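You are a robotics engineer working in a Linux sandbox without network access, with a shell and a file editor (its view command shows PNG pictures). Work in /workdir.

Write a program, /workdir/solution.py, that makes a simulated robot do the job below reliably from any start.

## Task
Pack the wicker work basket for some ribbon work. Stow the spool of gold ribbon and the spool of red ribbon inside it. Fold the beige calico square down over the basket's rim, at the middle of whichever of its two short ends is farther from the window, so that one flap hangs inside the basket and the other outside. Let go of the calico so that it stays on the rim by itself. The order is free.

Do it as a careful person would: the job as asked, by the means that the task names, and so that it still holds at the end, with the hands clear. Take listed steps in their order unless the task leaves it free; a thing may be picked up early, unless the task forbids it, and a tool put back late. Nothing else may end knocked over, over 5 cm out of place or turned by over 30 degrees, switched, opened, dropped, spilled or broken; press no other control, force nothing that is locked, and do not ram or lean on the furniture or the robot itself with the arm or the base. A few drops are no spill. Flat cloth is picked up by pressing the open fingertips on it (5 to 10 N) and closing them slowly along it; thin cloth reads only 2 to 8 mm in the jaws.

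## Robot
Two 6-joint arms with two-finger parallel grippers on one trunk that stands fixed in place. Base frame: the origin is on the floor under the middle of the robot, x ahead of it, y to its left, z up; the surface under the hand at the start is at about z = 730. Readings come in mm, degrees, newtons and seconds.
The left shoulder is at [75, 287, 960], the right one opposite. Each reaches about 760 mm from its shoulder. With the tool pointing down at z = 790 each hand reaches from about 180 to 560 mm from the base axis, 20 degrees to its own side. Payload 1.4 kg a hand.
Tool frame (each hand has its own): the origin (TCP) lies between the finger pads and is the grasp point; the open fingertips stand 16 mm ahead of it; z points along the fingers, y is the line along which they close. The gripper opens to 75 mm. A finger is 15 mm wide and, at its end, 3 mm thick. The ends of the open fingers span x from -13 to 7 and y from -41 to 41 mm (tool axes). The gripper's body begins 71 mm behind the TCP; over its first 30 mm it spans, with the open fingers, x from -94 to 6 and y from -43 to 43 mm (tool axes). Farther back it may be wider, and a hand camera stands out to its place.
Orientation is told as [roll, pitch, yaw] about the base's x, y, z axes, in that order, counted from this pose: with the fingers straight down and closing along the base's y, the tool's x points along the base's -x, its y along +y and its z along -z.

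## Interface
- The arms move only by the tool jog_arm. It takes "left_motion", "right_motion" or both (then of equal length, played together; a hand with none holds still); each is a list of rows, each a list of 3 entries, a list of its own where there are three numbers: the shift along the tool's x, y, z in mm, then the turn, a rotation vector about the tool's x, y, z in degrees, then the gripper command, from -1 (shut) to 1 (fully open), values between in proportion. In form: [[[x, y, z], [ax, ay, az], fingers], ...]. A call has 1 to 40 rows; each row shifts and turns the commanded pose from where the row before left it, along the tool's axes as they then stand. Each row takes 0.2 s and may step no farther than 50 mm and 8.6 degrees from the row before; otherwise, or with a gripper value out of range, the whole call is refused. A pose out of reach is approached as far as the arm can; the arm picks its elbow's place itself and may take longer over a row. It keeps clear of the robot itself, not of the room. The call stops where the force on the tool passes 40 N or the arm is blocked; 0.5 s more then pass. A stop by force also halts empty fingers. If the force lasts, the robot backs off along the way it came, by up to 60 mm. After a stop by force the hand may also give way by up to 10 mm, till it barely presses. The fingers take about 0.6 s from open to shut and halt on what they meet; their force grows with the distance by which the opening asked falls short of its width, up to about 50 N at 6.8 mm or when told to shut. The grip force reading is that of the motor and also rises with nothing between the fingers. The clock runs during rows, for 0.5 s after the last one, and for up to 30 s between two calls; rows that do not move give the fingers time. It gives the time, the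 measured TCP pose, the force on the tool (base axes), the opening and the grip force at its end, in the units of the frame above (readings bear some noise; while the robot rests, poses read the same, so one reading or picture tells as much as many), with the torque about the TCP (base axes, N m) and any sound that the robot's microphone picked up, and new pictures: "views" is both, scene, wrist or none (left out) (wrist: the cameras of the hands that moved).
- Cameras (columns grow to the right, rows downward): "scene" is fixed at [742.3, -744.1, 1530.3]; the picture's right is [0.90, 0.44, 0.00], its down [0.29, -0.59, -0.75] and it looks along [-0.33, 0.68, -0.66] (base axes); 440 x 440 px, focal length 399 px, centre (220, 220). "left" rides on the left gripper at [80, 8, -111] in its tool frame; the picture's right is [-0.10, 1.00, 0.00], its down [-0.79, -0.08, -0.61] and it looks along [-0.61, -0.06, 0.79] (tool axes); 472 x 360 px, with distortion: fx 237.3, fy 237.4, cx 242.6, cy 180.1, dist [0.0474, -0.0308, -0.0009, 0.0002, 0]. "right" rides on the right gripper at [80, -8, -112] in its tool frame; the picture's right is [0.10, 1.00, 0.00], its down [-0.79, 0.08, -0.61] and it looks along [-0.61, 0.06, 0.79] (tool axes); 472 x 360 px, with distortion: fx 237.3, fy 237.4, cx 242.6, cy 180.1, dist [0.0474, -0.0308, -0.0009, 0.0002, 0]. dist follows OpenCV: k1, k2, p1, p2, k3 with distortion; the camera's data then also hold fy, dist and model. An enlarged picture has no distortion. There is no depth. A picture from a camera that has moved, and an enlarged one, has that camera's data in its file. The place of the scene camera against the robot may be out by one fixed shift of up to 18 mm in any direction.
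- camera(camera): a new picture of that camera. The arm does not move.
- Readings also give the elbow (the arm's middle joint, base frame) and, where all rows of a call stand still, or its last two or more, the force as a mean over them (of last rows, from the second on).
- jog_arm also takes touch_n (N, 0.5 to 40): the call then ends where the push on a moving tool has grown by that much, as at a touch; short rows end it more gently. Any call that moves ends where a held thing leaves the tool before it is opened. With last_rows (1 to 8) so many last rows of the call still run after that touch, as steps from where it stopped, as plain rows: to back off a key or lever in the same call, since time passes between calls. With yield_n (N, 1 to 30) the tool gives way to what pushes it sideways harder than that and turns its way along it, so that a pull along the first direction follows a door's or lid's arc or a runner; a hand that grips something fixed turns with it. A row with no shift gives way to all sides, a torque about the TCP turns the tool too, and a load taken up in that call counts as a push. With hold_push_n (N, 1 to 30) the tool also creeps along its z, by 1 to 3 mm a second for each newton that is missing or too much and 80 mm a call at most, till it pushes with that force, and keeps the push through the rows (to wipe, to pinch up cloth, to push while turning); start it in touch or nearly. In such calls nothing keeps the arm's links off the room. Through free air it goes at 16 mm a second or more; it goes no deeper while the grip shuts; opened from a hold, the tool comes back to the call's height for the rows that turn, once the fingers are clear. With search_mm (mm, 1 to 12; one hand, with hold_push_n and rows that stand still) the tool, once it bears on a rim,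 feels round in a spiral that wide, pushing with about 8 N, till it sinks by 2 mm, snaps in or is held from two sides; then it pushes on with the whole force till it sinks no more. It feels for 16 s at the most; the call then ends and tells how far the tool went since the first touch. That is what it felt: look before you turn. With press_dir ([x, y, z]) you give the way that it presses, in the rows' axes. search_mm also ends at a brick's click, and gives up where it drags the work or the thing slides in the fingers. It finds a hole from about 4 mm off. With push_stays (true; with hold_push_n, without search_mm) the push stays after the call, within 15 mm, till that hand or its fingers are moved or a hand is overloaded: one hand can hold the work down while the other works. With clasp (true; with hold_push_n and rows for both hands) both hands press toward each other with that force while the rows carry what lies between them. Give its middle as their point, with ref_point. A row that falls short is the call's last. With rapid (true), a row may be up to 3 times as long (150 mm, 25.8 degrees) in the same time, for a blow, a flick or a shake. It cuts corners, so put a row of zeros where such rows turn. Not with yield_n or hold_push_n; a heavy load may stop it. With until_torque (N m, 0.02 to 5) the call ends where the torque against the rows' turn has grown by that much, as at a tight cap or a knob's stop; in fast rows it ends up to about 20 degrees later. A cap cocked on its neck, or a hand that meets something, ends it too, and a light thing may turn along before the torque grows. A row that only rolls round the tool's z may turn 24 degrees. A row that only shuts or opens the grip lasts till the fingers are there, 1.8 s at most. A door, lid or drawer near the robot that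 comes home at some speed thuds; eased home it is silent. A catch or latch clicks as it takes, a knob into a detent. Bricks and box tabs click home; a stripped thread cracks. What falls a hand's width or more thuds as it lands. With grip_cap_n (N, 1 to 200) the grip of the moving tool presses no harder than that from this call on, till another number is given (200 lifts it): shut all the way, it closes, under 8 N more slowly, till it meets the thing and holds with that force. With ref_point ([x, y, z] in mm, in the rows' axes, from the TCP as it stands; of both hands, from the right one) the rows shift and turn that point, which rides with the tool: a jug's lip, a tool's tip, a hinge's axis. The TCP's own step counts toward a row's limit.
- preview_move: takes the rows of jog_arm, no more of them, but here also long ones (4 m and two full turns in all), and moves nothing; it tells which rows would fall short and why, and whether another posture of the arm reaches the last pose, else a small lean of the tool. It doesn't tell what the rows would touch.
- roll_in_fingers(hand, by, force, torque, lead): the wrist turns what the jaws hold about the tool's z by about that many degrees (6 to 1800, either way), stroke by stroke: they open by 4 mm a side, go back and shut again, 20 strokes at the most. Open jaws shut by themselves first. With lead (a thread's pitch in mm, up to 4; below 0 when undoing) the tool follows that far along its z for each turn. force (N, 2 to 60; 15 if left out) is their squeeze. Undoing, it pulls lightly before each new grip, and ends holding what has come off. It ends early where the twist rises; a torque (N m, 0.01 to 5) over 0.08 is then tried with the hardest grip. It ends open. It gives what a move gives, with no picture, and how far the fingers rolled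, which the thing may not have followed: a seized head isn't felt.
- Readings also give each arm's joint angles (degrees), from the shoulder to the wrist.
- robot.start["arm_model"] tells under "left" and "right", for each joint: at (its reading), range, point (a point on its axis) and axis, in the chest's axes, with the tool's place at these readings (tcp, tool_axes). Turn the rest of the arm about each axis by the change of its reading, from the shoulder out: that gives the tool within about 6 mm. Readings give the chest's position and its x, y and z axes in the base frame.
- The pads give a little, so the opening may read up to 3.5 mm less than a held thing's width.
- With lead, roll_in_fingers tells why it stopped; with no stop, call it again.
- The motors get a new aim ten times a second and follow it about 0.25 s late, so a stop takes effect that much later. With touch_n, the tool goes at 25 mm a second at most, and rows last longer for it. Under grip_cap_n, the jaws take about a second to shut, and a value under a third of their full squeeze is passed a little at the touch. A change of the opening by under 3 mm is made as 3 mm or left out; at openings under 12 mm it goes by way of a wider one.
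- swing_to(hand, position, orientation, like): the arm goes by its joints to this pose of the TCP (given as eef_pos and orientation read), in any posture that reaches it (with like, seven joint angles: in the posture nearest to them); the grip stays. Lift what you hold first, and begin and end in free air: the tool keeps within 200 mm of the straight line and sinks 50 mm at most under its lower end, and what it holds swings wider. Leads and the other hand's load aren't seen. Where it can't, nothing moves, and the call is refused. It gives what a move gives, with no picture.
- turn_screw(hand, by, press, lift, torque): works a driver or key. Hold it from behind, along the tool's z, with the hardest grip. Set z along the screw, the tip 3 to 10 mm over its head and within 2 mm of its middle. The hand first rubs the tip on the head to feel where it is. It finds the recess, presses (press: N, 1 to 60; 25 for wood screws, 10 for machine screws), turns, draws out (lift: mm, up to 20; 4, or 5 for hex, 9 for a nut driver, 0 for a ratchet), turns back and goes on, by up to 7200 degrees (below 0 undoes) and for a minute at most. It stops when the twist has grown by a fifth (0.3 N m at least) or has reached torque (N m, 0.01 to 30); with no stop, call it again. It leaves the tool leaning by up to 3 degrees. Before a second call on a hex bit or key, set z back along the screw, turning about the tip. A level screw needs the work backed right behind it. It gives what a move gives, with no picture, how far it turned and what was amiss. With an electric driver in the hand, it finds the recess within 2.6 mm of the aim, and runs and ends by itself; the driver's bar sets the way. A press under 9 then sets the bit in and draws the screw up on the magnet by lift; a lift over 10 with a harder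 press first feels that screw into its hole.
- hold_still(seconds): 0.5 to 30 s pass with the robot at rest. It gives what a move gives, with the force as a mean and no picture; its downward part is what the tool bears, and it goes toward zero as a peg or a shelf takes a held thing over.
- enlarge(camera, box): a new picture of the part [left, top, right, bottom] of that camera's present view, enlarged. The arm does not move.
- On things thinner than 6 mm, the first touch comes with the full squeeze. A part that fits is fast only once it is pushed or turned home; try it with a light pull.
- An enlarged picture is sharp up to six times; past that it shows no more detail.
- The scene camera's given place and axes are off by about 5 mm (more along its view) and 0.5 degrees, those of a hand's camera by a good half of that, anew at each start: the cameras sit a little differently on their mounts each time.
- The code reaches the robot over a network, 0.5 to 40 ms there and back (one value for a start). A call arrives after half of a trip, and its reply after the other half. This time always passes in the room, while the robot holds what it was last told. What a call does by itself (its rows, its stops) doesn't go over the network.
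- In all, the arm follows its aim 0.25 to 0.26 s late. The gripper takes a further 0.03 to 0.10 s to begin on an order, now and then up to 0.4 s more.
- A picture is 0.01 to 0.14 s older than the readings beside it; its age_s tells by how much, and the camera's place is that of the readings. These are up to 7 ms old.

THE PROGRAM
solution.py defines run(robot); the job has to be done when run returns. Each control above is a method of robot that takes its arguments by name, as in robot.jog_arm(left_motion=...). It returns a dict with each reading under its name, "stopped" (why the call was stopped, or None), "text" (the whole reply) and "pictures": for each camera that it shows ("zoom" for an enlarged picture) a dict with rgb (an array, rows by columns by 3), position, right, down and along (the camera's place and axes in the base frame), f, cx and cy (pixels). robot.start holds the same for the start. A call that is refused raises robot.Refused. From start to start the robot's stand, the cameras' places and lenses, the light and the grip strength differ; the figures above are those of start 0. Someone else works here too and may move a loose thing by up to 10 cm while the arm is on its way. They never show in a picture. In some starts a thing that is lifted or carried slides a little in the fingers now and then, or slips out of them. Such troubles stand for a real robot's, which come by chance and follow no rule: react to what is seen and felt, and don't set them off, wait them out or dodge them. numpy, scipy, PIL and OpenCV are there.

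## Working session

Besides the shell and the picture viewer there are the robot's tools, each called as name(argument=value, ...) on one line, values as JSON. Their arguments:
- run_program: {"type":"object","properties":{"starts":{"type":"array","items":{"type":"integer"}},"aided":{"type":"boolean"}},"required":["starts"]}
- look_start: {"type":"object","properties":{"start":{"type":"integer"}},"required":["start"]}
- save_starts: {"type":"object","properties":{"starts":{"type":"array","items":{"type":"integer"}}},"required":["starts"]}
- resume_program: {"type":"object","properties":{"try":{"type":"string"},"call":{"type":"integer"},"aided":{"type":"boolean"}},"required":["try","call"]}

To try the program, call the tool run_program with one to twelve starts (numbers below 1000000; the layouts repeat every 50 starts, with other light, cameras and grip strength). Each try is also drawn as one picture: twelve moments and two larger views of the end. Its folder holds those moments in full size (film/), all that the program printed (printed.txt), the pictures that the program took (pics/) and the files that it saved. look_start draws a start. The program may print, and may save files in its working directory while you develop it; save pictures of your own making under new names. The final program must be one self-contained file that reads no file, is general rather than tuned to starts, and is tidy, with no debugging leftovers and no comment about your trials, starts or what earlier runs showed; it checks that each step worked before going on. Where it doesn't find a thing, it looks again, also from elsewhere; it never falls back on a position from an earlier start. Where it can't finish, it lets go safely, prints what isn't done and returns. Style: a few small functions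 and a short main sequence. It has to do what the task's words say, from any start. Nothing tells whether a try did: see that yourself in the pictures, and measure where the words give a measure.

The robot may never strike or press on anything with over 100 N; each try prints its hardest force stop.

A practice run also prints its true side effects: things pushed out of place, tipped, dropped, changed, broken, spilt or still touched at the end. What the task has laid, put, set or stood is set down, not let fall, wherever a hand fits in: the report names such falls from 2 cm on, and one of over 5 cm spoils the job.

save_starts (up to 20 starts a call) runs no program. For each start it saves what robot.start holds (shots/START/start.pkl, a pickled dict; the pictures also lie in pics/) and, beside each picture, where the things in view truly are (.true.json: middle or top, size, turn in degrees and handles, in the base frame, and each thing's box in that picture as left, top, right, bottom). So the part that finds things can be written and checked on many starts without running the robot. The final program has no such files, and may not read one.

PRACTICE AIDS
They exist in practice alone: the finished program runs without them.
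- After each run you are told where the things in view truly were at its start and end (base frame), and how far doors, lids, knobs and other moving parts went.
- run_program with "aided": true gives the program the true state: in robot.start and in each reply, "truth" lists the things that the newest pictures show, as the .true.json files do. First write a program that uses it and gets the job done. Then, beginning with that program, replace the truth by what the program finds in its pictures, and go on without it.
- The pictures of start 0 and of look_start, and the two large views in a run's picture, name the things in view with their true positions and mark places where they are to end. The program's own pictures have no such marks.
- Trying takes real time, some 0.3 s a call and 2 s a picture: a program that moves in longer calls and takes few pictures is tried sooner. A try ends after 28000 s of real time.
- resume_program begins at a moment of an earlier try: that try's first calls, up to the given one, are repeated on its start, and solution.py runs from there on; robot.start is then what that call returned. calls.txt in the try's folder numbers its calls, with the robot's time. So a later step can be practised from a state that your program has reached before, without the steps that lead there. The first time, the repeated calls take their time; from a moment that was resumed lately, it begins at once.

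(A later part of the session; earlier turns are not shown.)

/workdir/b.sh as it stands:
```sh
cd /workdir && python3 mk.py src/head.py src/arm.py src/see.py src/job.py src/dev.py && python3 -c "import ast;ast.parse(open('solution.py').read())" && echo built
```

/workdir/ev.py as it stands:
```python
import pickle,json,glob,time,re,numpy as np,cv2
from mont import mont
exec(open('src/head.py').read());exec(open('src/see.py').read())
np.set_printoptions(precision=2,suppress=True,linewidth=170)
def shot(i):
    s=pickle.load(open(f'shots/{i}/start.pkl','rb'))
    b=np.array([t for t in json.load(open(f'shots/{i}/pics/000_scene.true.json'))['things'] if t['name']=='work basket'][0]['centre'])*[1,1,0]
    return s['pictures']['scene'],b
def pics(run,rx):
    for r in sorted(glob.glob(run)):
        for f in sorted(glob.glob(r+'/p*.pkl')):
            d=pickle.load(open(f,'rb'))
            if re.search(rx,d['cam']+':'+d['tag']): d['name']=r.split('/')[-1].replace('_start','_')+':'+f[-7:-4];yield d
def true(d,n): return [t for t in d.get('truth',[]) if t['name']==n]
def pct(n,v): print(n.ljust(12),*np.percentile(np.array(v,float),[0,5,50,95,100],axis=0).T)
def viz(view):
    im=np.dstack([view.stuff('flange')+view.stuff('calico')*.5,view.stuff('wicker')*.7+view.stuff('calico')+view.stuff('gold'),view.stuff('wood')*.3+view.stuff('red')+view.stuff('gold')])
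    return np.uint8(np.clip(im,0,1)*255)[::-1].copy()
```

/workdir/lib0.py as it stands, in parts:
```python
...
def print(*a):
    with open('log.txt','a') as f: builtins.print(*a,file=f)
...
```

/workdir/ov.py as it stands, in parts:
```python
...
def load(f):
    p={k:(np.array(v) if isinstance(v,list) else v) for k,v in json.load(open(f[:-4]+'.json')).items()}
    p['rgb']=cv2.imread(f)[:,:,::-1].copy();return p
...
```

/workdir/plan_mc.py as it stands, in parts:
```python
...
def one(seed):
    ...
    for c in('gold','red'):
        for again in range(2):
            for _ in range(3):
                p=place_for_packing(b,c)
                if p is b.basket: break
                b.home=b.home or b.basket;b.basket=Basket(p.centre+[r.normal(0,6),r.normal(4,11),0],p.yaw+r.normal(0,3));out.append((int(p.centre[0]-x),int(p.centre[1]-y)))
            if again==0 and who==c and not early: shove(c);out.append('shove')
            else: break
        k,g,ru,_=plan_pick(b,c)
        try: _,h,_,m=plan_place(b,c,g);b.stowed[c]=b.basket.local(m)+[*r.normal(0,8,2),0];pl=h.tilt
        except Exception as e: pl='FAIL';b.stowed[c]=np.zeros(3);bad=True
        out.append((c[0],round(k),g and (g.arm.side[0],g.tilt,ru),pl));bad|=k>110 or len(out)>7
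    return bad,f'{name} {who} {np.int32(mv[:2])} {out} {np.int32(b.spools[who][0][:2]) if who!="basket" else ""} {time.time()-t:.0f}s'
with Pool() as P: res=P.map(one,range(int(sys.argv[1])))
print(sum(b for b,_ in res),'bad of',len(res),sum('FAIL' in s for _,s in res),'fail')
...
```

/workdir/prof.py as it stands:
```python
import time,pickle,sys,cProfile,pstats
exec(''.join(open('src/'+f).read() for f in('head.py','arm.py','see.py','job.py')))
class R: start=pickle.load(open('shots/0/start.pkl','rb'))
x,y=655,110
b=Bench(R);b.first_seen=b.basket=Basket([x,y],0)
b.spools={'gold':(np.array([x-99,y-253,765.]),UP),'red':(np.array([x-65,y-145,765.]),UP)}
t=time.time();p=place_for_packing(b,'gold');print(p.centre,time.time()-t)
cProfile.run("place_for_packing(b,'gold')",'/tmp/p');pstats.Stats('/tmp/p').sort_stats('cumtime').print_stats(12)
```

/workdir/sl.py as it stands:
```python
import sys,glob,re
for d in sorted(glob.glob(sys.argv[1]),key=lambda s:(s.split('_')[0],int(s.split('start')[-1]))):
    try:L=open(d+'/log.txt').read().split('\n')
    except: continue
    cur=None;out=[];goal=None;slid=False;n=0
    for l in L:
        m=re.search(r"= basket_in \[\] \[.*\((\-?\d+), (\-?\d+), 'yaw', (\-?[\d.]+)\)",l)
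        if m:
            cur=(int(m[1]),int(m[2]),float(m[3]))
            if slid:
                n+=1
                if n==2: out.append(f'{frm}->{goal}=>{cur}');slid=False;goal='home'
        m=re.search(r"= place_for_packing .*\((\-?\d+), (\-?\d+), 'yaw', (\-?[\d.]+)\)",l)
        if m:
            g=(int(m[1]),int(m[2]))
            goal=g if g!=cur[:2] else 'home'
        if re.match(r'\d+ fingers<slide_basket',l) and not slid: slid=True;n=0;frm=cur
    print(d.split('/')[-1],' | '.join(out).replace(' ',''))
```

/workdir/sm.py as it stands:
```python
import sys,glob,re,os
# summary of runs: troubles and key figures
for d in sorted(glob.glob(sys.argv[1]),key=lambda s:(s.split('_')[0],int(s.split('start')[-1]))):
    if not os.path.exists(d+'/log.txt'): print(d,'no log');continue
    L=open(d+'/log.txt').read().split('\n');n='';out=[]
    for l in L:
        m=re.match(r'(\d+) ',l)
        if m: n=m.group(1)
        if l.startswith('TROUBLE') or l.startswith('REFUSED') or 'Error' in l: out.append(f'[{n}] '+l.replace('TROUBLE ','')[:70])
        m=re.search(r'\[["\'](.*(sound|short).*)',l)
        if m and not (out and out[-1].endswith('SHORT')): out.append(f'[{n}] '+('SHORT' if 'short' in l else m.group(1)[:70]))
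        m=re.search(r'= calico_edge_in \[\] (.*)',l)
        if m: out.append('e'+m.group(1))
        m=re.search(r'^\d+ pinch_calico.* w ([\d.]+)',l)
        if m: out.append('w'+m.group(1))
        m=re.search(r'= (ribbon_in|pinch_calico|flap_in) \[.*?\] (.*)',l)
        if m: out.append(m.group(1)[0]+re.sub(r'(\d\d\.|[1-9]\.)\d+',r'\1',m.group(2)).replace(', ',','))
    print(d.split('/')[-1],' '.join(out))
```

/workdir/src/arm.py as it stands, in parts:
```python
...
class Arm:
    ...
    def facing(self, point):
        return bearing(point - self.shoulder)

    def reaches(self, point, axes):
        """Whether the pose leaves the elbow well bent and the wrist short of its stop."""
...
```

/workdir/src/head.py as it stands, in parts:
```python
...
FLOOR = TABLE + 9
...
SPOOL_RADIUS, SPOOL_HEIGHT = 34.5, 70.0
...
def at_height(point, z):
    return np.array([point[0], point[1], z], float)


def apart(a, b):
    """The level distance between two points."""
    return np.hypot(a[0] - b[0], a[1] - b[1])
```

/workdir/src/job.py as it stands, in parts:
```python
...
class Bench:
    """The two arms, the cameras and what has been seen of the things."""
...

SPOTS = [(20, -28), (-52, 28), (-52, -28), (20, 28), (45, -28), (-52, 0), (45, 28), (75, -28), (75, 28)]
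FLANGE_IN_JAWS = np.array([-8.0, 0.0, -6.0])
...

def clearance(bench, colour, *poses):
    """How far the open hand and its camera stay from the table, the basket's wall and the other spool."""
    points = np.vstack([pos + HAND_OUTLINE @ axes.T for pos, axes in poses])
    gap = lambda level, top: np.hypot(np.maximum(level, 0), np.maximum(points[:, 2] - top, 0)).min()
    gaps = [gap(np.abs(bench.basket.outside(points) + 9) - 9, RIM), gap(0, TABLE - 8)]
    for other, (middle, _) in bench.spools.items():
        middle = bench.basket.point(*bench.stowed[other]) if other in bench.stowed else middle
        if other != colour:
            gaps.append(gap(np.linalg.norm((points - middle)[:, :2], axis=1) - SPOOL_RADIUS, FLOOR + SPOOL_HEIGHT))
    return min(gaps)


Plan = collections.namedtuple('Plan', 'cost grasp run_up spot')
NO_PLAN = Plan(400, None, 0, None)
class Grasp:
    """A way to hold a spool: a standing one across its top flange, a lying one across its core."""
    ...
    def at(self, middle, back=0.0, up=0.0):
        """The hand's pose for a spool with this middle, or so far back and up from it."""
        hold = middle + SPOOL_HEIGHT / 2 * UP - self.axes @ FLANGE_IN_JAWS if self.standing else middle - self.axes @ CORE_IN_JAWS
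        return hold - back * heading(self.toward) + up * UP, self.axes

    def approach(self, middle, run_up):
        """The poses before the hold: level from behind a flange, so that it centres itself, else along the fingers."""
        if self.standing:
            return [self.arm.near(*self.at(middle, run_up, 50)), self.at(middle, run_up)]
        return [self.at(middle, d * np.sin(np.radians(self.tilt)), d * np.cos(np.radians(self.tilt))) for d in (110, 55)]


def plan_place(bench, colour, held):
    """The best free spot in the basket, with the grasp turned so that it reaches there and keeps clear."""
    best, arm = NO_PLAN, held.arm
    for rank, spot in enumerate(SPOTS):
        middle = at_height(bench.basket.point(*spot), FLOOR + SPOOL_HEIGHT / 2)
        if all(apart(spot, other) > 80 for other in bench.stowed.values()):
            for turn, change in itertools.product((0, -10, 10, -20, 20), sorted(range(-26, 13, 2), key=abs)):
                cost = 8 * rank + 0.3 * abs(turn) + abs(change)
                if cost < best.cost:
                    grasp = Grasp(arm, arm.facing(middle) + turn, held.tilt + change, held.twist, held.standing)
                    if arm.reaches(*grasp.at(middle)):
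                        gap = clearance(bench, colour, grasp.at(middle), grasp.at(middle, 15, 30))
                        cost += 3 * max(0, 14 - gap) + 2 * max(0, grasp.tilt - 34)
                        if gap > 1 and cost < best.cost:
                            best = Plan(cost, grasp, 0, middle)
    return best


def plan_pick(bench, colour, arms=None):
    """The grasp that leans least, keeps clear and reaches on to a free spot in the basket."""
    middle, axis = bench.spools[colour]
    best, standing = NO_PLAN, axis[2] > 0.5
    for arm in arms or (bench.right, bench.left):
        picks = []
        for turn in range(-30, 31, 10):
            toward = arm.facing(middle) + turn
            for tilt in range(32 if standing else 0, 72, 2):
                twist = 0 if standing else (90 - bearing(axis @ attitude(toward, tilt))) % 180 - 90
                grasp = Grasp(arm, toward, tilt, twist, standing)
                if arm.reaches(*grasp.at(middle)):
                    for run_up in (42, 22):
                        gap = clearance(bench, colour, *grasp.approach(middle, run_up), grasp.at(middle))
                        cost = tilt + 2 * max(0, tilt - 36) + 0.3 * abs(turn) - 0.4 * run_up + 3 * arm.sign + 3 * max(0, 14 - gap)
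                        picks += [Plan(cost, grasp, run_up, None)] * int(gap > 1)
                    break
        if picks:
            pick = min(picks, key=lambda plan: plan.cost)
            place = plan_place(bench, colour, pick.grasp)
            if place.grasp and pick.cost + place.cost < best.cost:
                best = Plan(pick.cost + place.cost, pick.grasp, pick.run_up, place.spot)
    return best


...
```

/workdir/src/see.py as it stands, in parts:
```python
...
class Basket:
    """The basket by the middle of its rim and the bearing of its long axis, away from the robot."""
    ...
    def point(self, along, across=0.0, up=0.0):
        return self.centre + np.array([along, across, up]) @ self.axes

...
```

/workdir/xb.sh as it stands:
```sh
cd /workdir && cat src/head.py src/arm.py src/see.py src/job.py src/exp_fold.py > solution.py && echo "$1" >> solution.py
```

```bash
cat /tmp/bash_jobs.1000/382be9a6c6b8/stdout /tmp/bash_jobs.1000/382be9a6c6b8/stderr | cut -c1-260
```

```text
2
10 bad of 108 4 fail
A basket [-9 77] [(-240, 30), ('g', 23, ('r', 32, 42), 32), ('r', 41, ('r', 38, 42), 30)]  11s
B basket [ 67 -21] [(-240, 30), ('g', 25, ('r', 32, 42), 34), ('r', 74, ('r', 44, 42), 32)]  17s
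C basket [-16  53] [(-200, 30), ('g', 22, ('r', 32, 42), 32), ('r', 31, ('r', 32, 42), 32)]  12s
D basket [ 3 44] [(-200, 30), ('g', 18, ('r', 32, 42), 32), ('r', 50, ('r', 32, 42), 32)]  9s
E basket [-96  -6] [(-200, 30), ('g', 33, ('r', 32, 42), 32), ('r', 75, ('l', 38, 42), 34)]  7s
F basket [ 31 -82] [(0, 30), ('g', 27, ('l', 32, 42), 32), ('r', 34, ('l', 32, 42), 32)]  4s
A gold [-39  60] [(-240, 30), ('g', 25, ('r', 32, 42), 30), ('r', 40, ('r', 38, 42), 34)] [ 566 -132] 13s
B gold [ 61 -46] [(-240, 30), 'shove', ('g', 34, ('r', 38, 42), 32), ('r', 72, ('r', 44, 42), 32)] [ 667 -189] 21s
C gold [59 -4] [(-200, 30), ('g', 22, ('r', 32, 42), 32), ('r', 46, ('r', 32, 42), 32)] [ 615 -197] 6s
D gold [-21  89] [(-200, 30), 'shove', ('g', 29, ('r', 32, 42), 34), ('r', 46, ('r', 32, 42), 34)] [542 -85] 11s
E gold [25 93] [(-200, 30), 'shove', ('g', 42, ('r', 32, 42), 32), ('r', 64, ('l', 36, 42), 32)] [567 -51] 9s
F gold [-47   0] [(0, 30), 'shove', ('g', 26, ('l', 32, 42), 32), ('r', 38, ('l', 32, 42), 32)] [458 -92] 5s
B red [ 56 -72] [(-240, 30), ('g', 34, ('r', 32, 42), 32), 'shove', ('r', 145, ('r', 52, 42), 40)] [ 696 -107] 19s
B red [85 38] [(-240, 30), ('g', 24, ('r', 32, 42), 34), 'shove', ('r', 400, None, 'FAIL')] [725   3] 17s
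B red [-51 -34] [('g', 400, None, 'FAIL'), (-240, 0), ('r', 114, ('r', 32, 42), 36)] [588 -69] 4s
D red [-33  90] [(-200, 30), ('g', 18, ('r', 32, 42), 32), ('r', 400, None, 'FAIL')] [584 -20] 8s
B gold [  8 -61] [(-240, 30), 'shove', ('g', 21, ('r', 32, 42), 34), ('r', 189, ('l', 58, 42), 34)] [ 614 -204] 23s
B red [45 46] [(-240, 30), ('g', 34, ('r', 32, 42), 32), 'shove', ('r', 192, ('r', 64, 42), 40)] [685  11] 22s
B gold [85 41] [(-240, 30), 'shove', ('g', 118, ('r', 52, 42), 34), ('r', 192, ('l', 58, 42), 34)] [ 691 -101] 25s
D basket [-95 -26] [(-200, 30), ('g', 22, ('r', 32, 42), 34), ('r', 139, ('l', 44, 42), 32)]  10s
E red [95 24] [(-200, 0), ('g', 34, ('r', 32, 42), 32), ('r', 154, ('l', 50, 22), 34)] [647  29] 9s
F red [-78  11] [(0, 30), ('g', 32, ('l', 32, 42), 34), 'shove', ('r', 400, None, 'FAIL')] [461  26] 4s

real	9m47.339s
user	18m41.284s
sys	0m0.158s
```

```bash
cd /workdir && python3 - <<'E'
s=open('plan_mc.py').read()
s=s.replace("with Pool() as P: res=P.map(one,range(int(sys.argv[1])))","seeds=eval(sys.argv[1])\nwith Pool() as P: res=P.map(one,seeds)")
s=s.replace("f'{name} {who}","f'{seed} {name} {who}")
s=s.replace("k,g,ru,_=plan_pick(b,c)","k,g,ru,_=plan_pick(b,c)\n        if g is None: pickle.dump((b.basket.centre,b.basket.yaw,b.first_seen.centre,b.spools,b.stowed,c),open(f'/tmp/fail{seed}.pkl','wb'));out.append(('at',np.int32(b.basket.centre[:2]).tolist(),round(b.basket.yaw),{k:np.int32(v[:2]).tolist() for k,v in b.stowed.items()}))")
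open('plan_mc.py','w').write(s)
import numpy as np
for seed in range(108):
    r=np.random.default_rng(seed);a=r.uniform(40,100);t=np.radians(r.uniform(0,360));mv=np.int32([a*np.cos(t),a*np.sin(t)]).tolist()
    if mv in([-33,90],[-78,11],[85,38],[8,-61],[85,41],[-95,-26]): print(seed,mv)
E
```

```text
31 [85, 38]
51 [-33, 90]
61 [8, -61]
79 [85, 41]
93 [-95, -26]
107 [-78, 11]
```

```bash
cd /workdir && python3 plan_mc.py '[31,51,107,61]' | cut -c1-250; cat > dbg.py <<'E'
import time,pickle,sys
exec(''.join(open('src/'+f).read() for f in('head.py','arm.py','see.py','job.py')))
class R: start=pickle.load(open('shots/0/start.pkl','rb'))
for seed in eval(sys.argv[1]):
    c,yaw,f,sp,st,col=pickle.load(open(f'/tmp/fail{seed}.pkl','rb'))
    b=Bench(R);b.first_seen=b.home=Basket(f,0);b.basket=Basket(c,yaw);b.spools=sp;b.stowed=st
    print(seed,c.round(),sp[col][0].round(),st)
    pp=plan_place
    def spy(bench,colour,held):
        r=pp(bench,colour,held);print('  pick',held.arm.side,round(held.toward),held.tilt,'place',round(r.cost),r.spot);return r
    plan_place=spy;plan_pick(b,col);plan_place=pp
    for aside in(-30,-15,0,15,30,45,60,75):
        row=[]
        for pull in range(0,241,20):
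            b.basket=Basket(b.first_seen.point(-pull,aside),0);row.append(int(plan_pick(b,col).cost))
        print(aside,row)
E
python3 dbg.py '[31,51,107]'
```

```text
4 bad of 4 3 fail
31 B red [85 38] [(-240, 30), ('g', 24, ('r', 32, 42), 34), 'shove', ('at', [459, 152], 1, {'gold': [26, -25]}), ('r', 400, None, 'FAIL')] [725   3] 18s
51 D red [-33  90] [(-200, 30), ('g', 18, ('r', 32, 42), 32), ('at', [462, 140], -3, {'gold': [13, -13]}), ('r', 400, None, 'FAIL')] [584 -20] 8s
107 F red [-78  11] [(0, 30), ('g', 32, ('l', 32, 42), 34), 'shove', ('at', [615, 177], 2, {'gold': [15, -15]}), ('r', 400, None, 'FAIL')] [461  26] 4s
61 B gold [  8 -61] [(-240, 30), 'shove', ('g', 21, ('r', 32, 42), 34), ('r', 189, ('l', 58, 42), 34)] [ 614 -204] 21s
31 [459. 152. 820.] [726.   4. 765.] {'gold': array([ 26.26383897, -25.82065413, -46.        ])}
-30 [400, 400, 400, 400, 400, 400, 400, 400, 400, 400, 400, 400, 400]
-15 [400, 400, 400, 400, 400, 400, 400, 400, 400, 400, 400, 400, 400]
0 [400, 400, 400, 400, 400, 400, 400, 400, 400, 400, 400, 400, 400]
15 [400, 400, 400, 400, 400, 400, 400, 400, 400, 400, 400, 400, 400]
30 [400, 400, 400, 400, 400, 400, 400, 400, 400, 400, 400, 400, 400]
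45 [400, 400, 400, 400, 400, 400, 400, 400, 400, 400, 400, 400, 400]
60 [400, 400, 400, 400, 400, 400, 400, 400, 400, 400, 400, 400, 400]
75 [400, 400, 400, 400, 400, 400, 400, 400, 400, 400, 400, 400, 400]
51 [463. 140. 820.] [585. -21. 765.] {'gold': array([ 13.61011915, -13.7803911 , -46.        ])}
  pick right 18 32 place 400 None
  pick left -1 44 place 400 None
-30 [400, 400, 400, 400, 400, 400, 400, 400, 400, 400, 400, 400, 400]
-15 [400, 400, 400, 400, 400, 400, 400, 400, 400, 400, 400, 400, 400]
0 [400, 400, 400, 400, 400, 400, 400, 400, 400, 400, 400, 400, 400]
15 [400, 400, 400, 400, 400, 400, 400, 400, 400, 400, 400, 400, 400]
30 [400, 400, 400, 400, 400, 400, 400, 400, 400, 400, 400, 400, 400]
45 [400, 400, 400, 400, 400, 400, 400, 400, 400, 400, 400, 400, 400]
60 [400, 400, 400, 400, 400, 400, 400, 400, 400, 400, 400, 400, 400]
75 [400, 400, 400, 400, 400, 400, 400, 400, 400, 400, 400, 400, 400]
107 [616. 177. 820.] [462.  26. 765.] {'gold': array([ 15.26408439, -15.30087048, -46.        ])}
  pick right 39 32 place 400 None
  pick left -34 32 place 400 None
-30 [400, 400, 400, 400, 400, 400, 400, 400, 400, 400, 400, 400, 400]
-15 [400, 400, 400, 400, 400, 400, 400, 400, 400, 400, 400, 400, 400]
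0 [400, 400, 400, 400, 400, 400, 400, 400, 400, 400, 400, 400, 400]
15 [400, 400, 400, 400, 400, 400, 400, 400, 400, 400, 400, 400, 400]
30 [400, 400, 400, 400, 400, 400, 400, 400, 400, 400, 400, 400, 400]
45 [400, 400, 400, 400, 400, 400, 400, 400, 400, 400, 400, 400, 400]
60 [400, 400, 400, 400, 400, 400, 400, 400, 400, 400, 400, 400, 400]
75 [400, 400, 400, 400, 400, 400, 400, 400, 400, 400, 400, 400, 400]
```

```bash
cd /workdir && python3 - <<'E'
p='src/job.py';s=open(p).read()
def rep(a,b):
    global s
    assert s.count(a)==1,(s.count(a),a)
    s=s.replace(a,b)
a=s.index("def plan_place(");b=s.index("def plan_pick(")
s=s[:a]+'''def plan_place(bench, colour, held):
    """The best free spot in the basket, with the grasp turned so that it reaches there and keeps clear.

    The first spool belongs beyond the middle, so that the hand need not reach over it with the second.
    """
    best, arm, wanted = NO_PLAN, held.arm, -52 if bench.stowed else 28
    for spot in sorted(SPOTS, key=lambda spot: abs(spot[0] - wanted)):
        middle = at_height(bench.basket.point(*spot), FLOOR + SPOOL_HEIGHT / 2)
        room = min([apart(spot, other) - 2 * SPOOL_RADIUS for other in bench.stowed.values()] + [25])
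        for turn, change in itertools.product((0, -15, 15), sorted(range(-27, 13, 3), key=abs)):
            cost = 0.4 * abs(spot[0] - wanted) + 25 - room + 0.3 * abs(turn) + abs(change) + 2 * max(0, held.tilt + change - 34)
            if room > 6 and cost < best.cost:
                grasp = Grasp(arm, arm.facing(middle) + turn, held.tilt + change, held.twist, held.standing)
                if arm.reaches(*grasp.at(middle)):
                    gap = clearance(bench, colour, grasp.at(middle), grasp.at(middle, 15, 30))
                    cost += 3 * max(0, 14 - gap)
                    if gap > 1 and cost < best.cost:
                        best = Plan(cost, grasp, 0, middle)
    return best


'''+s[b:]
rep("SPOTS = [(20, -28), (-52, 28), (-52, -28), (20, 28), (45, -28), (-52, 0), (45, 28), (75, -28), (75, 28)]","SPOTS = list(itertools.product((-68, -52, -36, 12, 28, 48, 68, 88), (-28, 28)))  # in the basket's own axes")
open(p,'w').write(s)
E
python3 prof.py | head -1; timeout 560 python3 plan_mc.py '[51,107,61,79,93]+list(range(108,150))' | cut -c1-250
```

```text
[455. 140. 820.] 2.8000216484069824
4 bad of 47 1 fail
51 D red [-33  90] [(-200, 30), ('g', 24, ('r', 32, 42), 32), ('r', 49, ('r', 32, 42), 32)] [584 -20] 6s
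107 F red [-78  11] [(-120, 30), ('g', 27, ('l', 32, 42), 32), 'shove', ('r', 30, ('r', 32, 42), 32)] [461  26] 5s
61 B gold [  8 -61] [(-240, 15), 'shove', ('g', 18, ('r', 32, 42), 32), ('r', 62, ('r', 44, 42), 29)] [ 614 -204] 13s
79 B gold [85 41] [(-240, 15), 'shove', ('g', 117, ('r', 52, 42), 34), ('r', 62, ('r', 44, 42), 29)] [ 691 -101] 13s
93 D basket [-95 -26] [(-200, 30), ('g', 24, ('r', 32, 42), 32), ('r', 36, ('r', 32, 42), 32)]  6s
108 A basket [-61 -67] [(-240, 30), ('g', 29, ('r', 32, 42), 32), ('r', 42, ('r', 38, 42), 29)]  8s
109 B basket [ 39 -60] [(-240, 15), ('g', 24, ('r', 32, 42), 32), ('r', 58, ('r', 44, 42), 29)]  10s
110 C basket [-95  -7] [(-200, 30), ('g', 22, ('r', 32, 42), 32), ('r', 20, ('r', 32, 42), 32)]  7s
111 D basket [23 43] [(-200, 30), ('g', 34, ('r', 32, 42), 32), ('r', 26, ('r', 32, 42), 29)]  7s
112 E basket [ 26 -39] [(-200, 15), ('g', 39, ('r', 32, 42), 35), ('r', 48, ('r', 38, 42), 32)]  6s
113 F basket [25 35] [('g', 35, ('l', 32, 42), 35), ('r', 34, ('l', 32, 42), 32)]  2s
114 A gold [52 65] [(-240, 30), 'shove', ('at', [470, 107], 1, {}), ('g', 400, None, 'FAIL'), (-240, 0), ('r', 115, ('r', 38, 42), 32)] [ 636 -155] 9s
124 E red [ 19 -84] [(-200, 15), ('g', 42, ('r', 32, 42), 32), 'shove', ('r', 117, ('r', 32, 42), 44)] [609 -69] 7s
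142 E red [32 25] [(-200, 15), ('g', 42, ('r', 32, 42), 32), 'shove', ('r', 133, ('l', 44, 22), 35)] [622  40] 7s
```

```bash
cd /workdir && python3 - <<'E'
p='src/job.py';s=open(p).read()
def rep(a,b):
    global s
    assert s.count(a)==1,(s.count(a),a)
    s=s.replace(a,b)
rep('''def clearance(bench, colour, *poses):
    """How far the open hand and its camera stay from the table, the basket's wall and the other spool."""''','''def crowding(bench, colour, *poses):
    """A cost that grows as the open hand and its camera near the table, the basket's wall or the other spool."""''')
rep("    return min(gaps)\n","    return 0.4 * max(0, 16 - min(gaps)) ** 2 if min(gaps) > 1 else np.inf\n")
rep('''                    gap = clearance(bench, colour, grasp.at(middle), grasp.at(middle, 15, 30))
                    cost += 3 * max(0, 14 - gap)
                    if gap > 1 and cost < best.cost:
''','''                    cost += crowding(bench, colour, grasp.at(middle), grasp.at(middle, 15, 30))
                    if cost < best.cost:
''')
rep('''        picks = []
''','''        picks = [NO_PLAN]
''')
rep('''                    for run_up in (42, 22):
                        gap = clearance(bench, colour, *grasp.approach(middle, run_up), grasp.at(middle))
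                        cost = tilt + 2 * max(0, tilt - 36) + 0.3 * abs(turn) - 0.4 * run_up + 3 * arm.sign + 3 * max(0, 14 - gap)
                        picks += [Plan(cost, grasp, run_up, None)] * int(gap > 1)
                    break
        if picks:
            pick = min(picks, key=lambda plan: plan.cost)
            place''','''                    for run_up in (42, 22):
                        cost = tilt + 2 * max(0, tilt - 36) + 0.3 * abs(turn) - 0.4 * run_up + 3 * arm.sign
                        cost += crowding(bench, colour, *grasp.approach(middle, run_up), grasp.at(middle))
                        picks.append(Plan(cost, grasp, run_up, None))
                    break
        pick = min(picks, key=lambda plan: plan.cost)
        if pick.grasp:
            place''')
open(p,'w').write(s)
E
bash b.sh; timeout 500 python3 plan_mc.py '[124,142,114]+list(range(150,180))' | cut -c1-250
```

```text
built
3 bad of 33 1 fail
124 E red [ 19 -84] [(-60, 30), ('g', 58, ('l', 42, 42), 33), 'shove', (-200, 0), ('r', 35, ('r', 32, 42), 32)] [609 -69] 8s
142 E red [32 25] [(-60, 30), ('g', 60, ('l', 42, 42), 33), 'shove', ('r', 92, ('l', 44, 42), 35)] [622  40] 7s
114 A gold [52 65] [(-240, 30), 'shove', ('at', [470, 107], 1, {}), ('g', 400, None, 'FAIL'), (-240, 15), ('r', 145, ('r', 38, 42), 47)] [ 636 -155] 10s
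150 A gold [ 36 -16] [(-240, 30), 'shove', ('g', 21, ('r', 32, 42), 32), ('r', 33, ('r', 38, 42), 29)] [ 642 -209] 12s
151 B gold [-44  53] [(-240, 15), 'shove', ('g', 31, ('r', 32, 42), 32), ('r', 60, ('r', 44, 42), 29)] [561 -89] 14s
152 C gold [-3 52] [(-200, 30), ('g', 31, ('r', 32, 42), 32), ('r', 26, ('r', 32, 42), 29)] [ 552 -143] 6s
153 D gold [-92 -26] [(-200, 30), ('g', 25, ('r', 32, 42), 32), ('r', 22, ('r', 32, 42), 29)] [ 463 -169] 6s
154 E gold [-40 -63] [(-200, 30), ('g', 42, ('r', 32, 42), 32), ('r', 85, ('l', 36, 42), 33)] [ 515 -156] 7s
155 F gold [ 28 -51] [(-160, 15), ('g', 40, ('r', 32, 42), 32), ('r', 72, ('l', 32, 42), 32)] [ 534 -144] 5s
156 A red [48  1] [(-240, 30), ('g', 27, ('r', 32, 42), 32), ('r', 90, ('r', 52, 42), 31)] [688 -83] 7s
157 B red [ 36 -42] [(-240, 15), ('g', 30, ('r', 32, 42), 32), ('r', 79, ('r', 48, 42), 30)] [676 -77] 8s
158 C red [ 17 -96] [(-200, 30), ('g', 18, ('r', 32, 42), 32), 'shove', ('r', 15, ('r', 32, 42), 29)] [ 607 -181] 8s
160 E red [-61 -39] [(-160, 30), ('g', 137, ('l', 50, 22), 35), ('r', 28, ('r', 32, 42), 35)] [528 -24] 4s
178 E red [82 24] [(-200, 0), ('g', 34, ('r', 32, 42), 35), ('r', 113, ('r', 52, 42), 34)] [639  29] 7s
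```

run_program(starts=[19,23,29,30,31,32], aided=true)

```text
start 19: the program ran to its end; ended at 246 s after 169 calls; force stops 0; side effects: none; picture: runs/024_start19/film.png
truly, at the start (base frame, mm): ribbon spool middle [556.0, -143.0, 765.0], turned 32.0 degrees; work basket middle [655.0, 110.0, 775.0], turned 0.0 degrees; ribbon spool middle [590.0, -35.0, 765.0], turned -90.0 degrees; calico square middle [360.0, 151.0, 731.0], its own corners [[254.0, 251.0, 731.0], [256.0, 57.0, 732.0], [453.0, 58.0, 733.0], [451.0, 251.0, 732.0]], 100% lying open; woven pouch middle [343.0, -397.0, 747.0]; dotted lining middle [315.0, -528.0, 733.0], its own corners [[217.0, -462.0, 733.0], [318.0, -640.0, 734.0], [403.0, -571.0, 736.0], [323.0, -439.0, 746.0]], 100% lying open; gold strap end middle [320.0, -288.0, 732.0]; gold strap middle [434.0, -302.0, 760.0]; woven pouch middle [415.0, -276.0, 748.0]; flowered ribbon end middle [501.0, -468.0, 734.0]; flowered ribbon middle [564.0, -483.0, 734.0]; leather tag middle [555.0, 294.0, 731.0], turned -82.0 degrees; leather tag middle [607.0, 290.0, 731.0], turned -91.0 degrees; gold ribbon middle [477.0, -158.0, 731.0]
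truly, at the end (base frame, mm): ribbon spool middle [717.0, 71.0, 774.0], turned 36.0 degrees; work basket middle [652.0, 110.0, 775.0], turned 6.0 degrees; ribbon spool middle [604.0, 134.0, 773.0], turned -59.0 degrees; calico square middle [511.0, 97.0, 781.0], its own corners [[495.0, 192.0, 731.0], [505.0, 36.0, 731.0], [529.0, 45.0, 747.0], [544.0, 176.0, 738.0]], 24% lying open; dotted lining middle [315.0, -528.0, 733.0], its own corners [[217.0, -462.0, 733.0], [318.0, -640.0, 734.0], [403.0, -571.0, 736.0], [323.0, -439.0, 746.0]], 100% lying open; pressing board middle [375.0, 540.0, 741.0], turned -90.0 degrees; woven pouch middle [343.0, -397.0, 747.0]; gold strap end middle [320.0, -288.0, 732.0]; flowered ribbon end middle [501.0, -468.0, 734.0]; gold strap middle [434.0, -302.0, 760.0]; sponge middle [-110.0, 740.0, 816.0]; woven pouch middle [415.0, -276.0, 747.0]; iron heat dial middle [400.0, 890.0, 817.0], turned to 0.0 degrees (shut 0.0, open 270.0)
truly, parts that move: iron heat dial turns from 0 (shut) to 270 (open) degrees: 0 at the start, 0 to 0 on the way, 0 at the end; eyelet press lever turns from 0 (shut) to 40 (open) degrees: -0 at the start, -0 to -0 on the way, -0 at the end; eyelet press ram slides from 0 (shut) to 22 (open) mm: -0 at the start, -0 to -0 on the way, -0 at the end
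done: calico on the rim
done: gold spool in the basket
done: red spool in the basket
done: basket back in its place

start 23: the program ran to its end; ended at 224 s after 154 calls; force stops 0; side effects: none; picture: runs/024_start23/film.png
truly, at the start (base frame, mm): ribbon spool middle [556.0, -93.0, 765.0], turned 32.0 degrees; work basket middle [655.0, 160.0, 775.0], turned 0.0 degrees; ribbon spool middle [590.0, 15.0, 765.0], turned -90.0 degrees; calico square middle [360.0, 201.0, 731.0], its own corners [[254.0, 301.0, 731.0], [256.0, 107.0, 732.0], [453.0, 108.0, 733.0], [451.0, 301.0, 732.0]], 100% lying open; woven pouch middle [343.0, -347.0, 747.0]; dotted lining middle [315.0, -478.0, 733.0], its own corners [[217.0, -412.0, 733.0], [318.0, -590.0, 734.0], [403.0, -521.0, 736.0], [323.0, -389.0, 746.0]], 100% lying open; gold strap end middle [320.0, -238.0, 732.0]; gold strap middle [434.0, -252.0, 760.0]; flowered ribbon end middle [501.0, -418.0, 734.0]; woven pouch middle [415.0, -226.0, 748.0]; flowered ribbon middle [564.0, -433.0, 734.0]; crochet hook middle [510.0, -66.0, 732.0], turned -90.0 degrees; leather tag middle [555.0, 344.0, 731.0], turned -82.0 degrees; gold ribbon middle [477.0, -108.0, 731.0]
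truly, at the end (base frame, mm): ribbon spool middle [721.0, 137.0, 774.0], turned 64.0 degrees; work basket middle [656.0, 158.0, 775.0], turned 2.0 degrees; ribbon spool middle [585.0, 192.0, 773.0], turned -60.0 degrees; calico square middle [522.0, 144.0, 783.0], its own corners [[479.0, 176.0, 742.0], [510.0, 76.0, 737.0], [576.0, 76.0, 743.0], [523.0, 200.0, 755.0]], 27% lying open; dotted lining middle [315.0, -478.0, 733.0], its own corners [[217.0, -412.0, 733.0], [318.0, -590.0, 734.0], [403.0, -521.0, 736.0], [323.0, -389.0, 746.0]], 100% lying open; pressing board middle [375.0, 590.0, 741.0], turned -90.0 degrees; woven pouch middle [343.0, -347.0, 747.0]; gold strap end middle [320.0, -238.0, 732.0]; flowered ribbon end middle [501.0, -418.0, 734.0]
done: calico on the rim
done: gold spool in the basket
done: red spool in the basket
done: basket back in its place

start 29: the program ran to its end; ended at 288 s after 200 calls; force stops 0; side effects: none; picture: runs/024_start29/film.png
truly, at the start (base frame, mm): ribbon spool middle [556.0, -93.0, 765.0], turned 32.0 degrees; work basket middle [655.0, 160.0, 775.0], turned 0.0 degrees; ribbon spool middle [590.0, 15.0, 765.0], turned -90.0 degrees; calico square middle [360.0, 201.0, 731.0], its own corners [[254.0, 301.0, 731.0], [256.0, 107.0, 732.0], [453.0, 108.0, 733.0], [451.0, 301.0, 732.0]], 100% lying open; woven pouch middle [343.0, -347.0, 747.0]; dotted lining middle [315.0, -478.0, 733.0], its own corners [[217.0, -412.0, 733.0], [318.0, -590.0, 734.0], [403.0, -521.0, 736.0], [323.0, -389.0, 746.0]], 100% lying open; gold strap end middle [320.0, -238.0, 732.0]; gold strap middle [434.0, -252.0, 760.0]; flowered ribbon end middle [501.0, -418.0, 734.0]; woven pouch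 middle [415.0, -226.0, 748.0]; leather tag middle [555.0, 344.0, 731.0], turned -82.0 degrees; flowered ribbon middle [564.0, -433.0, 734.0]; leather tag middle [607.0, 340.0, 731.0], turned -91.0 degrees; leather tag middle [649.0, 336.0, 731.0], turned -100.0 degrees; crochet hook middle [510.0, -66.0, 732.0], turned -90.0 degrees
truly, at the end (base frame, mm): ribbon spool middle [725.0, 132.0, 775.0], turned 74.0 degrees; work basket middle [659.0, 161.0, 776.0], turned 3.0 degrees; ribbon spool middle [645.0, 28.0, 765.0], turned -117.0 degrees; calico square middle [529.0, 149.0, 783.0], its own corners [[486.0, 193.0, 744.0], [518.0, 73.0, 745.0], [587.0, 86.0, 743.0], [527.0, 228.0, 773.0]], 29% lying open; dotted lining middle [315.0, -478.0, 733.0], its own corners [[217.0, -412.0, 733.0], [318.0, -590.0, 734.0], [403.0, -521.0, 736.0], [323.0, -389.0, 746.0]], 100% lying open; pressing board middle [375.0, 590.0, 741.0], turned -90.0 degrees; woven pouch middle [343.0, -347.0, 747.0]; sponge middle [-110.0, 790.0, 816.0]; gold strap end middle [320.0, -238.0, 732.0]
done: calico on the rim
done: gold spool in the basket
NOT DONE: red spool in the basket: no spool stands where it was seen
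done: basket back in its place

start 30: the program ran to its end; ended at 264 s after 191 calls; force stops 0; side effects: none; picture: runs/024_start30/film.png
truly, at the start (base frame, mm): ribbon spool middle [556.0, -143.0, 765.0], turned 32.0 degrees; work basket middle [655.0, 110.0, 775.0], turned 0.0 degrees; ribbon spool middle [590.0, -35.0, 765.0], turned -90.0 degrees; calico square middle [360.0, 151.0, 731.0], its own corners [[254.0, 251.0, 731.0], [256.0, 57.0, 732.0], [453.0, 58.0, 733.0], [451.0, 251.0, 732.0]], 100% lying open; woven pouch middle [343.0, -397.0, 747.0]; dotted lining middle [315.0, -528.0, 733.0], its own corners [[217.0, -462.0, 733.0], [318.0, -640.0, 734.0], [403.0, -571.0, 736.0], [323.0, -439.0, 746.0]], 100% lying open; gold strap end middle [320.0, -288.0, 732.0]; gold strap middle [434.0, -302.0, 760.0]; woven pouch middle [415.0, -276.0, 748.0]; flowered ribbon end middle [501.0, -467.0, 734.0]; flowered ribbon middle [564.0, -483.0, 734.0]; leather tag middle [555.0, 294.0, 731.0], turned -82.0 degrees; leather tag middle [607.0, 290.0, 731.0], turned -91.0 degrees
truly, at the end (base frame, mm): ribbon spool middle [716.0, 73.0, 774.0], turned 64.0 degrees; work basket middle [654.0, 111.0, 775.0], turned 6.0 degrees; ribbon spool middle [589.0, 137.0, 773.0], turned -39.0 degrees; calico square middle [519.0, 79.0, 782.0], its own corners [[470.0, 98.0, 730.0], [510.0, 0.0, 731.0], [564.0, 24.0, 739.0], [511.0, 151.0, 800.0]], 21% lying open; dotted lining middle [315.0, -528.0, 733.0], its own corners [[217.0, -462.0, 733.0], [318.0, -640.0, 734.0], [403.0, -571.0, 736.0], [323.0, -439.0, 746.0]], 100% lying open; pressing board middle [375.0, 540.0, 741.0], turned -90.0 degrees; woven pouch middle [343.0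, -397.0, 747.0]; gold strap end middle [320.0, -288.0, 732.0]; sponge middle [-110.0, 740.0, 816.0]; gold strap middle [434.0, -302.0, 760.0]; iron heat dial middle [400.0, 890.0, 817.0], turned to 0.0 degrees (shut 0.0, open 270.0); woven pouch middle [415.0, -276.0, 747.0]
truly, parts that move: iron heat dial turns from 0 (shut) to 270 (open) degrees: 0 at the start, 0 to 0 on the way, 0 at the end
done: calico on the rim
done: gold spool in the basket
done: red spool in the basket
done: basket back in its place

start 31: the program ran to its end; ended at 230 s after 159 calls; force stops 0; side effects: none; picture: runs/024_start31/film.png
truly, at the start (base frame, mm): ribbon spool middle [556.0, -193.0, 765.0], turned 32.0 degrees; work basket middle [655.0, 60.0, 775.0], turned 0.0 degrees; ribbon spool middle [590.0, -85.0, 765.0], turned -90.0 degrees; calico square middle [360.0, 101.0, 731.0], its own corners [[254.0, 201.0, 731.0], [256.0, 7.0, 732.0], [453.0, 8.0, 733.0], [451.0, 201.0, 732.0]], 100% lying open; woven pouch middle [343.0, -447.0, 747.0]; dotted lining middle [315.0, -578.0, 733.0], its own corners [[217.0, -512.0, 733.0], [318.0, -690.0, 734.0], [403.0, -621.0, 736.0], [323.0, -489.0, 746.0]], 100% lying open; gold strap end middle [320.0, -338.0, 732.0]; gold strap middle [434.0, -352.0, 760.0]; woven pouch middle [415.0, -326.0, 748.0]; flowered ribbon end middle [501.0, -518.0, 734.0]; flowered ribbon middle [564.0, -533.0, 734.0]; gold ribbon middle [477.0, -208.0, 731.0]; leather tag middle [555.0, 244.0, 731.0], turned -82.0 degrees; crochet hook middle [510.0, -166.0, 732.0], turned -90.0 degrees
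truly, at the end (base frame, mm): ribbon spool middle [721.0, 75.0, 774.0], turned 60.0 degrees; work basket middle [651.0, 63.0, 775.0], turned -1.0 degrees; ribbon spool middle [594.0, 31.0, 773.0], turned -54.0 degrees; calico square middle [518.0, 71.0, 783.0], its own corners [[478.0, 161.0, 759.0], [495.0, 2.0, 740.0], [566.0, -12.0, 742.0], [524.0, 143.0, 779.0]], 29% lying open; dotted lining middle [315.0, -578.0, 733.0], its own corners [[217.0, -512.0, 733.0], [318.0, -690.0, 734.0], [403.0, -621.0, 736.0], [323.0, -489.0, 746.0]], 100% lying open; woven pouch middle [343.0, -447.0, 747.0]; pressing board middle [375.0, 490.0, 741.0], turned -90.0 degrees; gold strap end middle [320.0, -338.0, 732.0]; gold strap middle [434.0, -352.0, 760.0]; woven pouch middle [415.0, -326.0, 747.0]; flowered ribbon end middle [501.0, -518.0, 734.0]
truly, parts that move: eyelet press lever turns from 0 (shut) to 40 (open) degrees: -0 at the start, -0 to -0 on the way, -0 at the end; iron heat dial turns from 0 (shut) to 270 (open) degrees: 0 at the start, 0 to 0 on the way, 0 at the end
done: calico on the rim
done: gold spool in the basket
done: red spool in the basket
done: basket back in its place

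start 32: the program ran to its end; ended at 199 s after 143 calls; force stops 0; side effects: none; picture: runs/024_start32/film.png
truly, at the start (base frame, mm): ribbon spool middle [506.0, -93.0, 765.0], turned 32.0 degrees; work basket middle [605.0, 160.0, 775.0], turned 0.0 degrees; ribbon spool middle [540.0, 15.0, 765.0], turned -90.0 degrees; calico square middle [310.0, 201.0, 731.0], its own corners [[204.0, 301.0, 731.0], [206.0, 107.0, 732.0], [403.0, 108.0, 733.0], [401.0, 301.0, 732.0]], 100% lying open; woven pouch middle [293.0, -347.0, 747.0]; dotted lining middle [265.0, -478.0, 733.0], its own corners [[167.0, -412.0, 733.0], [268.0, -590.0, 734.0], [353.0, -521.0, 736.0], [273.0, -389.0, 746.0]], 100% lying open; gold strap middle [384.0, -252.0, 760.0]; flowered ribbon end middle [451.0, -418.0, 734.0]; gold strap end middle [270.0, -238.0, 732.0]; woven pouch middle [365.0, -226.0, 748.0]; flowered ribbon middle [514.0, -433.0, 734.0]; leather tag middle [505.0, 344.0, 731.0], turned -82.0 degrees; crochet hook middle [460.0, -66.0, 732.0], turned -90.0 degrees; gold ribbon middle [427.0, -108.0, 731.0]; leather tag middle [557.0, 340.0, 731.0], turned -91.0 degrees; sparkly teal yarn hank middle [594.0, -276.0, 734.0]
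truly, at the end (base frame, mm): ribbon spool middle [610.0, 121.0, 774.0], turned 71.0 degrees; work basket middle [588.0, 160.0, 775.0], turned -4.0 degrees; ribbon spool middle [515.0, 141.0, 773.0], turned -78.0 degrees; calico square middle [446.0, 158.0, 783.0], its own corners [[398.0, 219.0, 731.0], [420.0, 88.0, 730.0], [487.0, 88.0, 747.0], [469.0, 242.0, 752.0]], 27% lying open; dotted lining middle [265.0, -478.0, 733.0], its own corners [[167.0, -412.0, 733.0], [268.0, -590.0, 734.0], [353.0, -521.0, 736.0], [273.0, -389.0, 746.0]], 100% lying open; pressing board middle [325.0, 590.0, 741.0], turned -90.0 degrees; woven pouch middle [293.0, -347.0, 747.0]; flowered ribbon end middle [451.0, -417.0, 734.0]; gold strap end middle [270.0, -238.0, 732.0]; gold strap middle [384.0, -252.0, 760.0]; binder clip arm middle [534.0, -584.0, 741.0], turned to -0.0 degrees (shut 0.0, open 34.0); flowered ribbon middle [514.0, -433.0, 734.0]; unfinished pouch middle [507.0, -740.0, 742.0]; woven pouch middle [365.0, -226.0, 747.0]
truly, parts that move: eyelet press lever turns from 0 (shut) to 40 (open) degrees: -0 at the start, -0 to -0 on the way, -0 at the end; binder clip arm turns from 0 (shut) to 34 (open) degrees: -0 at the start, -0 to -0 on the way, -0 at the end
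done: calico on the rim
done: gold spool in the basket
done: red spool in the basket
done: basket back in its place
```

```bash
cd /workdir && python3 sm.py 'runs/024_*'; python3 sl.py 'runs/024_*'; grep -n "TROUBLE" runs/024_start29/log.txt | head -3; cat ev13.py; awk '/pick_spool \[.gold/{f=1} f' runs/024_start29/log.txt | grep -v "^[0-9]* *pic" | cut -c1-170 | sed -n 18,62p
```

```text
024_start19 e43 w4.5 e63 p173 f112. r[0.862,-2.] r[0.903,0.0] [141] SHORT f96.
024_start23 e53 e46 w1.8 e40 p150 f140. r[0.798,-2.] r[0.915,0.0] f104.
024_start29 e52 e45 w1.7 e41 p151 f90. r[0.816,-2.] [113] the spool has moved [122] no spool stands where it was seen [131] no spool stands where it was seen [140] no spool stands where it was seen [149] no spool stands where it was seen [158] no spool stands where it was seen [167] no spool stands where it was seen [176] no spool stands where it was seen f84.
024_start30 e49 e45 w1.8 e59 p169 f92. r[0.8,-2.] [116] the spool has moved r[0.89,-2.] [133] stopped in row 6 (right hand): the held thing left the tool; the comma r[0.896,0.0] f114.
024_start31 e48 w1.8 e46 p156 f90. r[0.838,-2.] [107] the spool has moved r[0.91,-2.] f80.
024_start32 e48 w1.9 e30 p140 f144. r[0.792,-4.] r[0.946,-4.] f164.
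024_start19 (662,123,-0.1)->(442,153)=>(445,183,3.4)|(445,183,3.4)->(442,153)=>(448,154,2.7)|(448,154,3.1)->home=>(658,123,6.2)
024_start23 (652,160,-0.2)->(453,160)=>(446,174,-0.0)|(446,174,0.0)->home=>(653,158,2.6)
024_start29 (658,163,0.5)->(438,163)=>(437,178,1.0)|(437,178,0.7)->home=>(662,164,3.1)
024_start30 (652,111,1.6)->(452,138)=>(452,157,1.1)|(443,156,3.8)->home=>(652,114,8.2)
024_start31 (658,62,-0.1)->(439,92)=>(443,95,0.0)|(445,100,2.5)->home=>(654,65,-1.4)
024_start32 (587,153,-1.6)->(495,186)=>(487,173,-6.5)|(487,173,-5.3)->home=>(574,155,-4.9)
877:TROUBLE the spool has moved
979:TROUBLE no spool stands where it was seen
1081:TROUBLE no spool stands where it was seen
from ev import *
import sys
ims=[];L=[]
for d in list(pics(sys.argv[1],sys.argv[2]))[eval(sys.argv[3])]:
    p=d['pic'];im=p['rgb'][:,:,::-1].copy()
    for t in true(d,'ribbon spool'):
        c=np.array(t['centre']);
        for q in project(p,circle(c+35*UP,UP,34.5)): cv2.circle(im,(int(q[0]),int(q[1])),1,(0,255,0),-1)
    print(d['name'],[t['centre'] for t in true(d,'ribbon spool')],[t['centre'] for t in true(d,'work basket')])
    k=min(472/im.shape[1],360/im.shape[0]);ims.append(cv2.resize(im,None,fx=k,fy=k));L.append(d['name'])
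mont(ims,'view/a.png',3,0.9,L)
104 move<travel<park<place_spool r t 155.0 n 20 [194.7, -544.0, 997.5] [1.1, -0.5, -20.0] F [-3.8, 6.5, -3.9] w 74.5 0.1 q [-56, 9, 0, 90, 80, 88, -36]  
      = spool_in ['red'] [0.822, [590.0, 18.0, 765.0], [0.0, 0.0, 1.0]]
      = spool_in ['red'] [0.839, [592.0, 18.0, 765.0], [0.0, 0.0, 1.0]]
      = basket_in [] [0.632, [436.2, 179.1, 820.0], (436, 179, 'yaw', 0.1)]
      = basket_in [] [0.758, [436.9, 178.0, 820.0], (436, 178, 'yaw', 0.7)]
      = plan_place ['red'] [23.456, ('right', 59, 32, 0, True), 0, [368.5, 205.2, 774.0]]
      = plan_place ['red'] [19.581, ('left', -1, 35, 0, True), 0, [384.5, 205.4, 774.0]]
      = plan_place ['red'] [400, None, 0, None]
      = plan_place ['red'] [20.698, ('left', 4, 35, 0, True), 0, [606.5, 191.3, 774.0]]
      = plan_place ['red'] [400, None, 0, None]
      = plan_place ['red'] [20.254, ('left', 5, 33, 0, True), 0, [606.4, 206.3, 774.0]]
      = plan_place ['red'] [400, None, 0, None]
      = plan_place ['red'] [18.79, ('left', 7, 34, 0, True), 0, [606.4, 221.3, 774.0]]
      = plan_place ['red'] [400, None, 0, None]
      = plan_place ['red'] [16.642, ('left', -7, 34, 0, True), 0, [606.4, 236.3, 774.0]]
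      = plan_place ['red'] [400, None, 0, None]
      = plan_place ['red'] [14.328, ('left', -5, 34, 0, True), 0, [606.4, 251.3, 774.0]]
      = plan_place ['red'] [400, None, 0, None]
      = plan_place ['red'] [12.13, ('left', -4, 34, 0, True), 0, [606.4, 266.3, 774.0]]
      = plan_place ['red'] [400, None, 0, None]
      = plan_place ['red'] [20.293, ('left', 3, 35, 0, True), 0, [586.5, 191.3, 774.0]]
      = plan_place ['red'] [400, None, 0, None]
      = plan_place ['red'] [21.841, ('left', 5, 35, 0, True), 0, [586.4, 206.3, 774.0]]
      = plan_place ['red'] [400, None, 0, None]
      = plan_place ['red'] [18.475, ('left', 6, 34, 0, True), 0, [586.4, 221.3, 774.0]]
      = plan_place ['red'] [400, None, 0, None]
      = plan_place ['red'] [17.025, ('left', -7, 34, 0, True), 0, [586.4, 236.3, 774.0]]
      = plan_place ['red'] [400, None, 0, None]
      = plan_place ['red'] [14.611, ('left', -5, 34, 0, True), 0, [586.4, 251.3, 774.0]]
      = plan_place ['red'] [400, None, 0, None]
      = plan_place ['red'] [12.314, ('left', -4, 34, 0, True), 0, [586.4, 266.3, 774.0]]
      = plan_place ['red'] [400, None, 0, None]
      = plan_place ['red'] [19.863, ('left', 3, 35, 0, True), 0, [566.5, 191.3, 774.0]]
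      = plan_place ['red'] [400, None, 0, None]
      = plan_place ['red'] [21.451, ('left', 5, 35, 0, True), 0, [566.4, 206.3, 774.0]]
      = plan_place ['red'] [400, None, 0, None]
      = plan_place ['red'] [18.137, ('left', 6, 34, 0, True), 0, [566.4, 221.3, 774.0]]
      = plan_place ['red'] [400, None, 0, None]
      = plan_place ['red'] [17.441, ('left', -7, 34, 0, True), 0, [566.4, 236.3, 774.0]]
      = plan_place ['red'] [400, None, 0, None]
      = plan_place ['red'] [14.917, ('left', -5, 34, 0, True), 0, [566.4, 251.3, 774.0]]
      = plan_place ['red'] [400, None, 0, None]
      = plan_place ['red'] [12.513, ('left', -4, 34, 0, True), 0, [566.4, 266.3, 774.0]]
      = plan_place ['red'] [88.562, ('right', 43, 44, 0, True), 0, [530.5, 135.3, 774.0]]
      = plan_place ['red'] [19.407, ('left', 2, 35, 0, True), 0, [546.5, 191.3, 774.0]]
```

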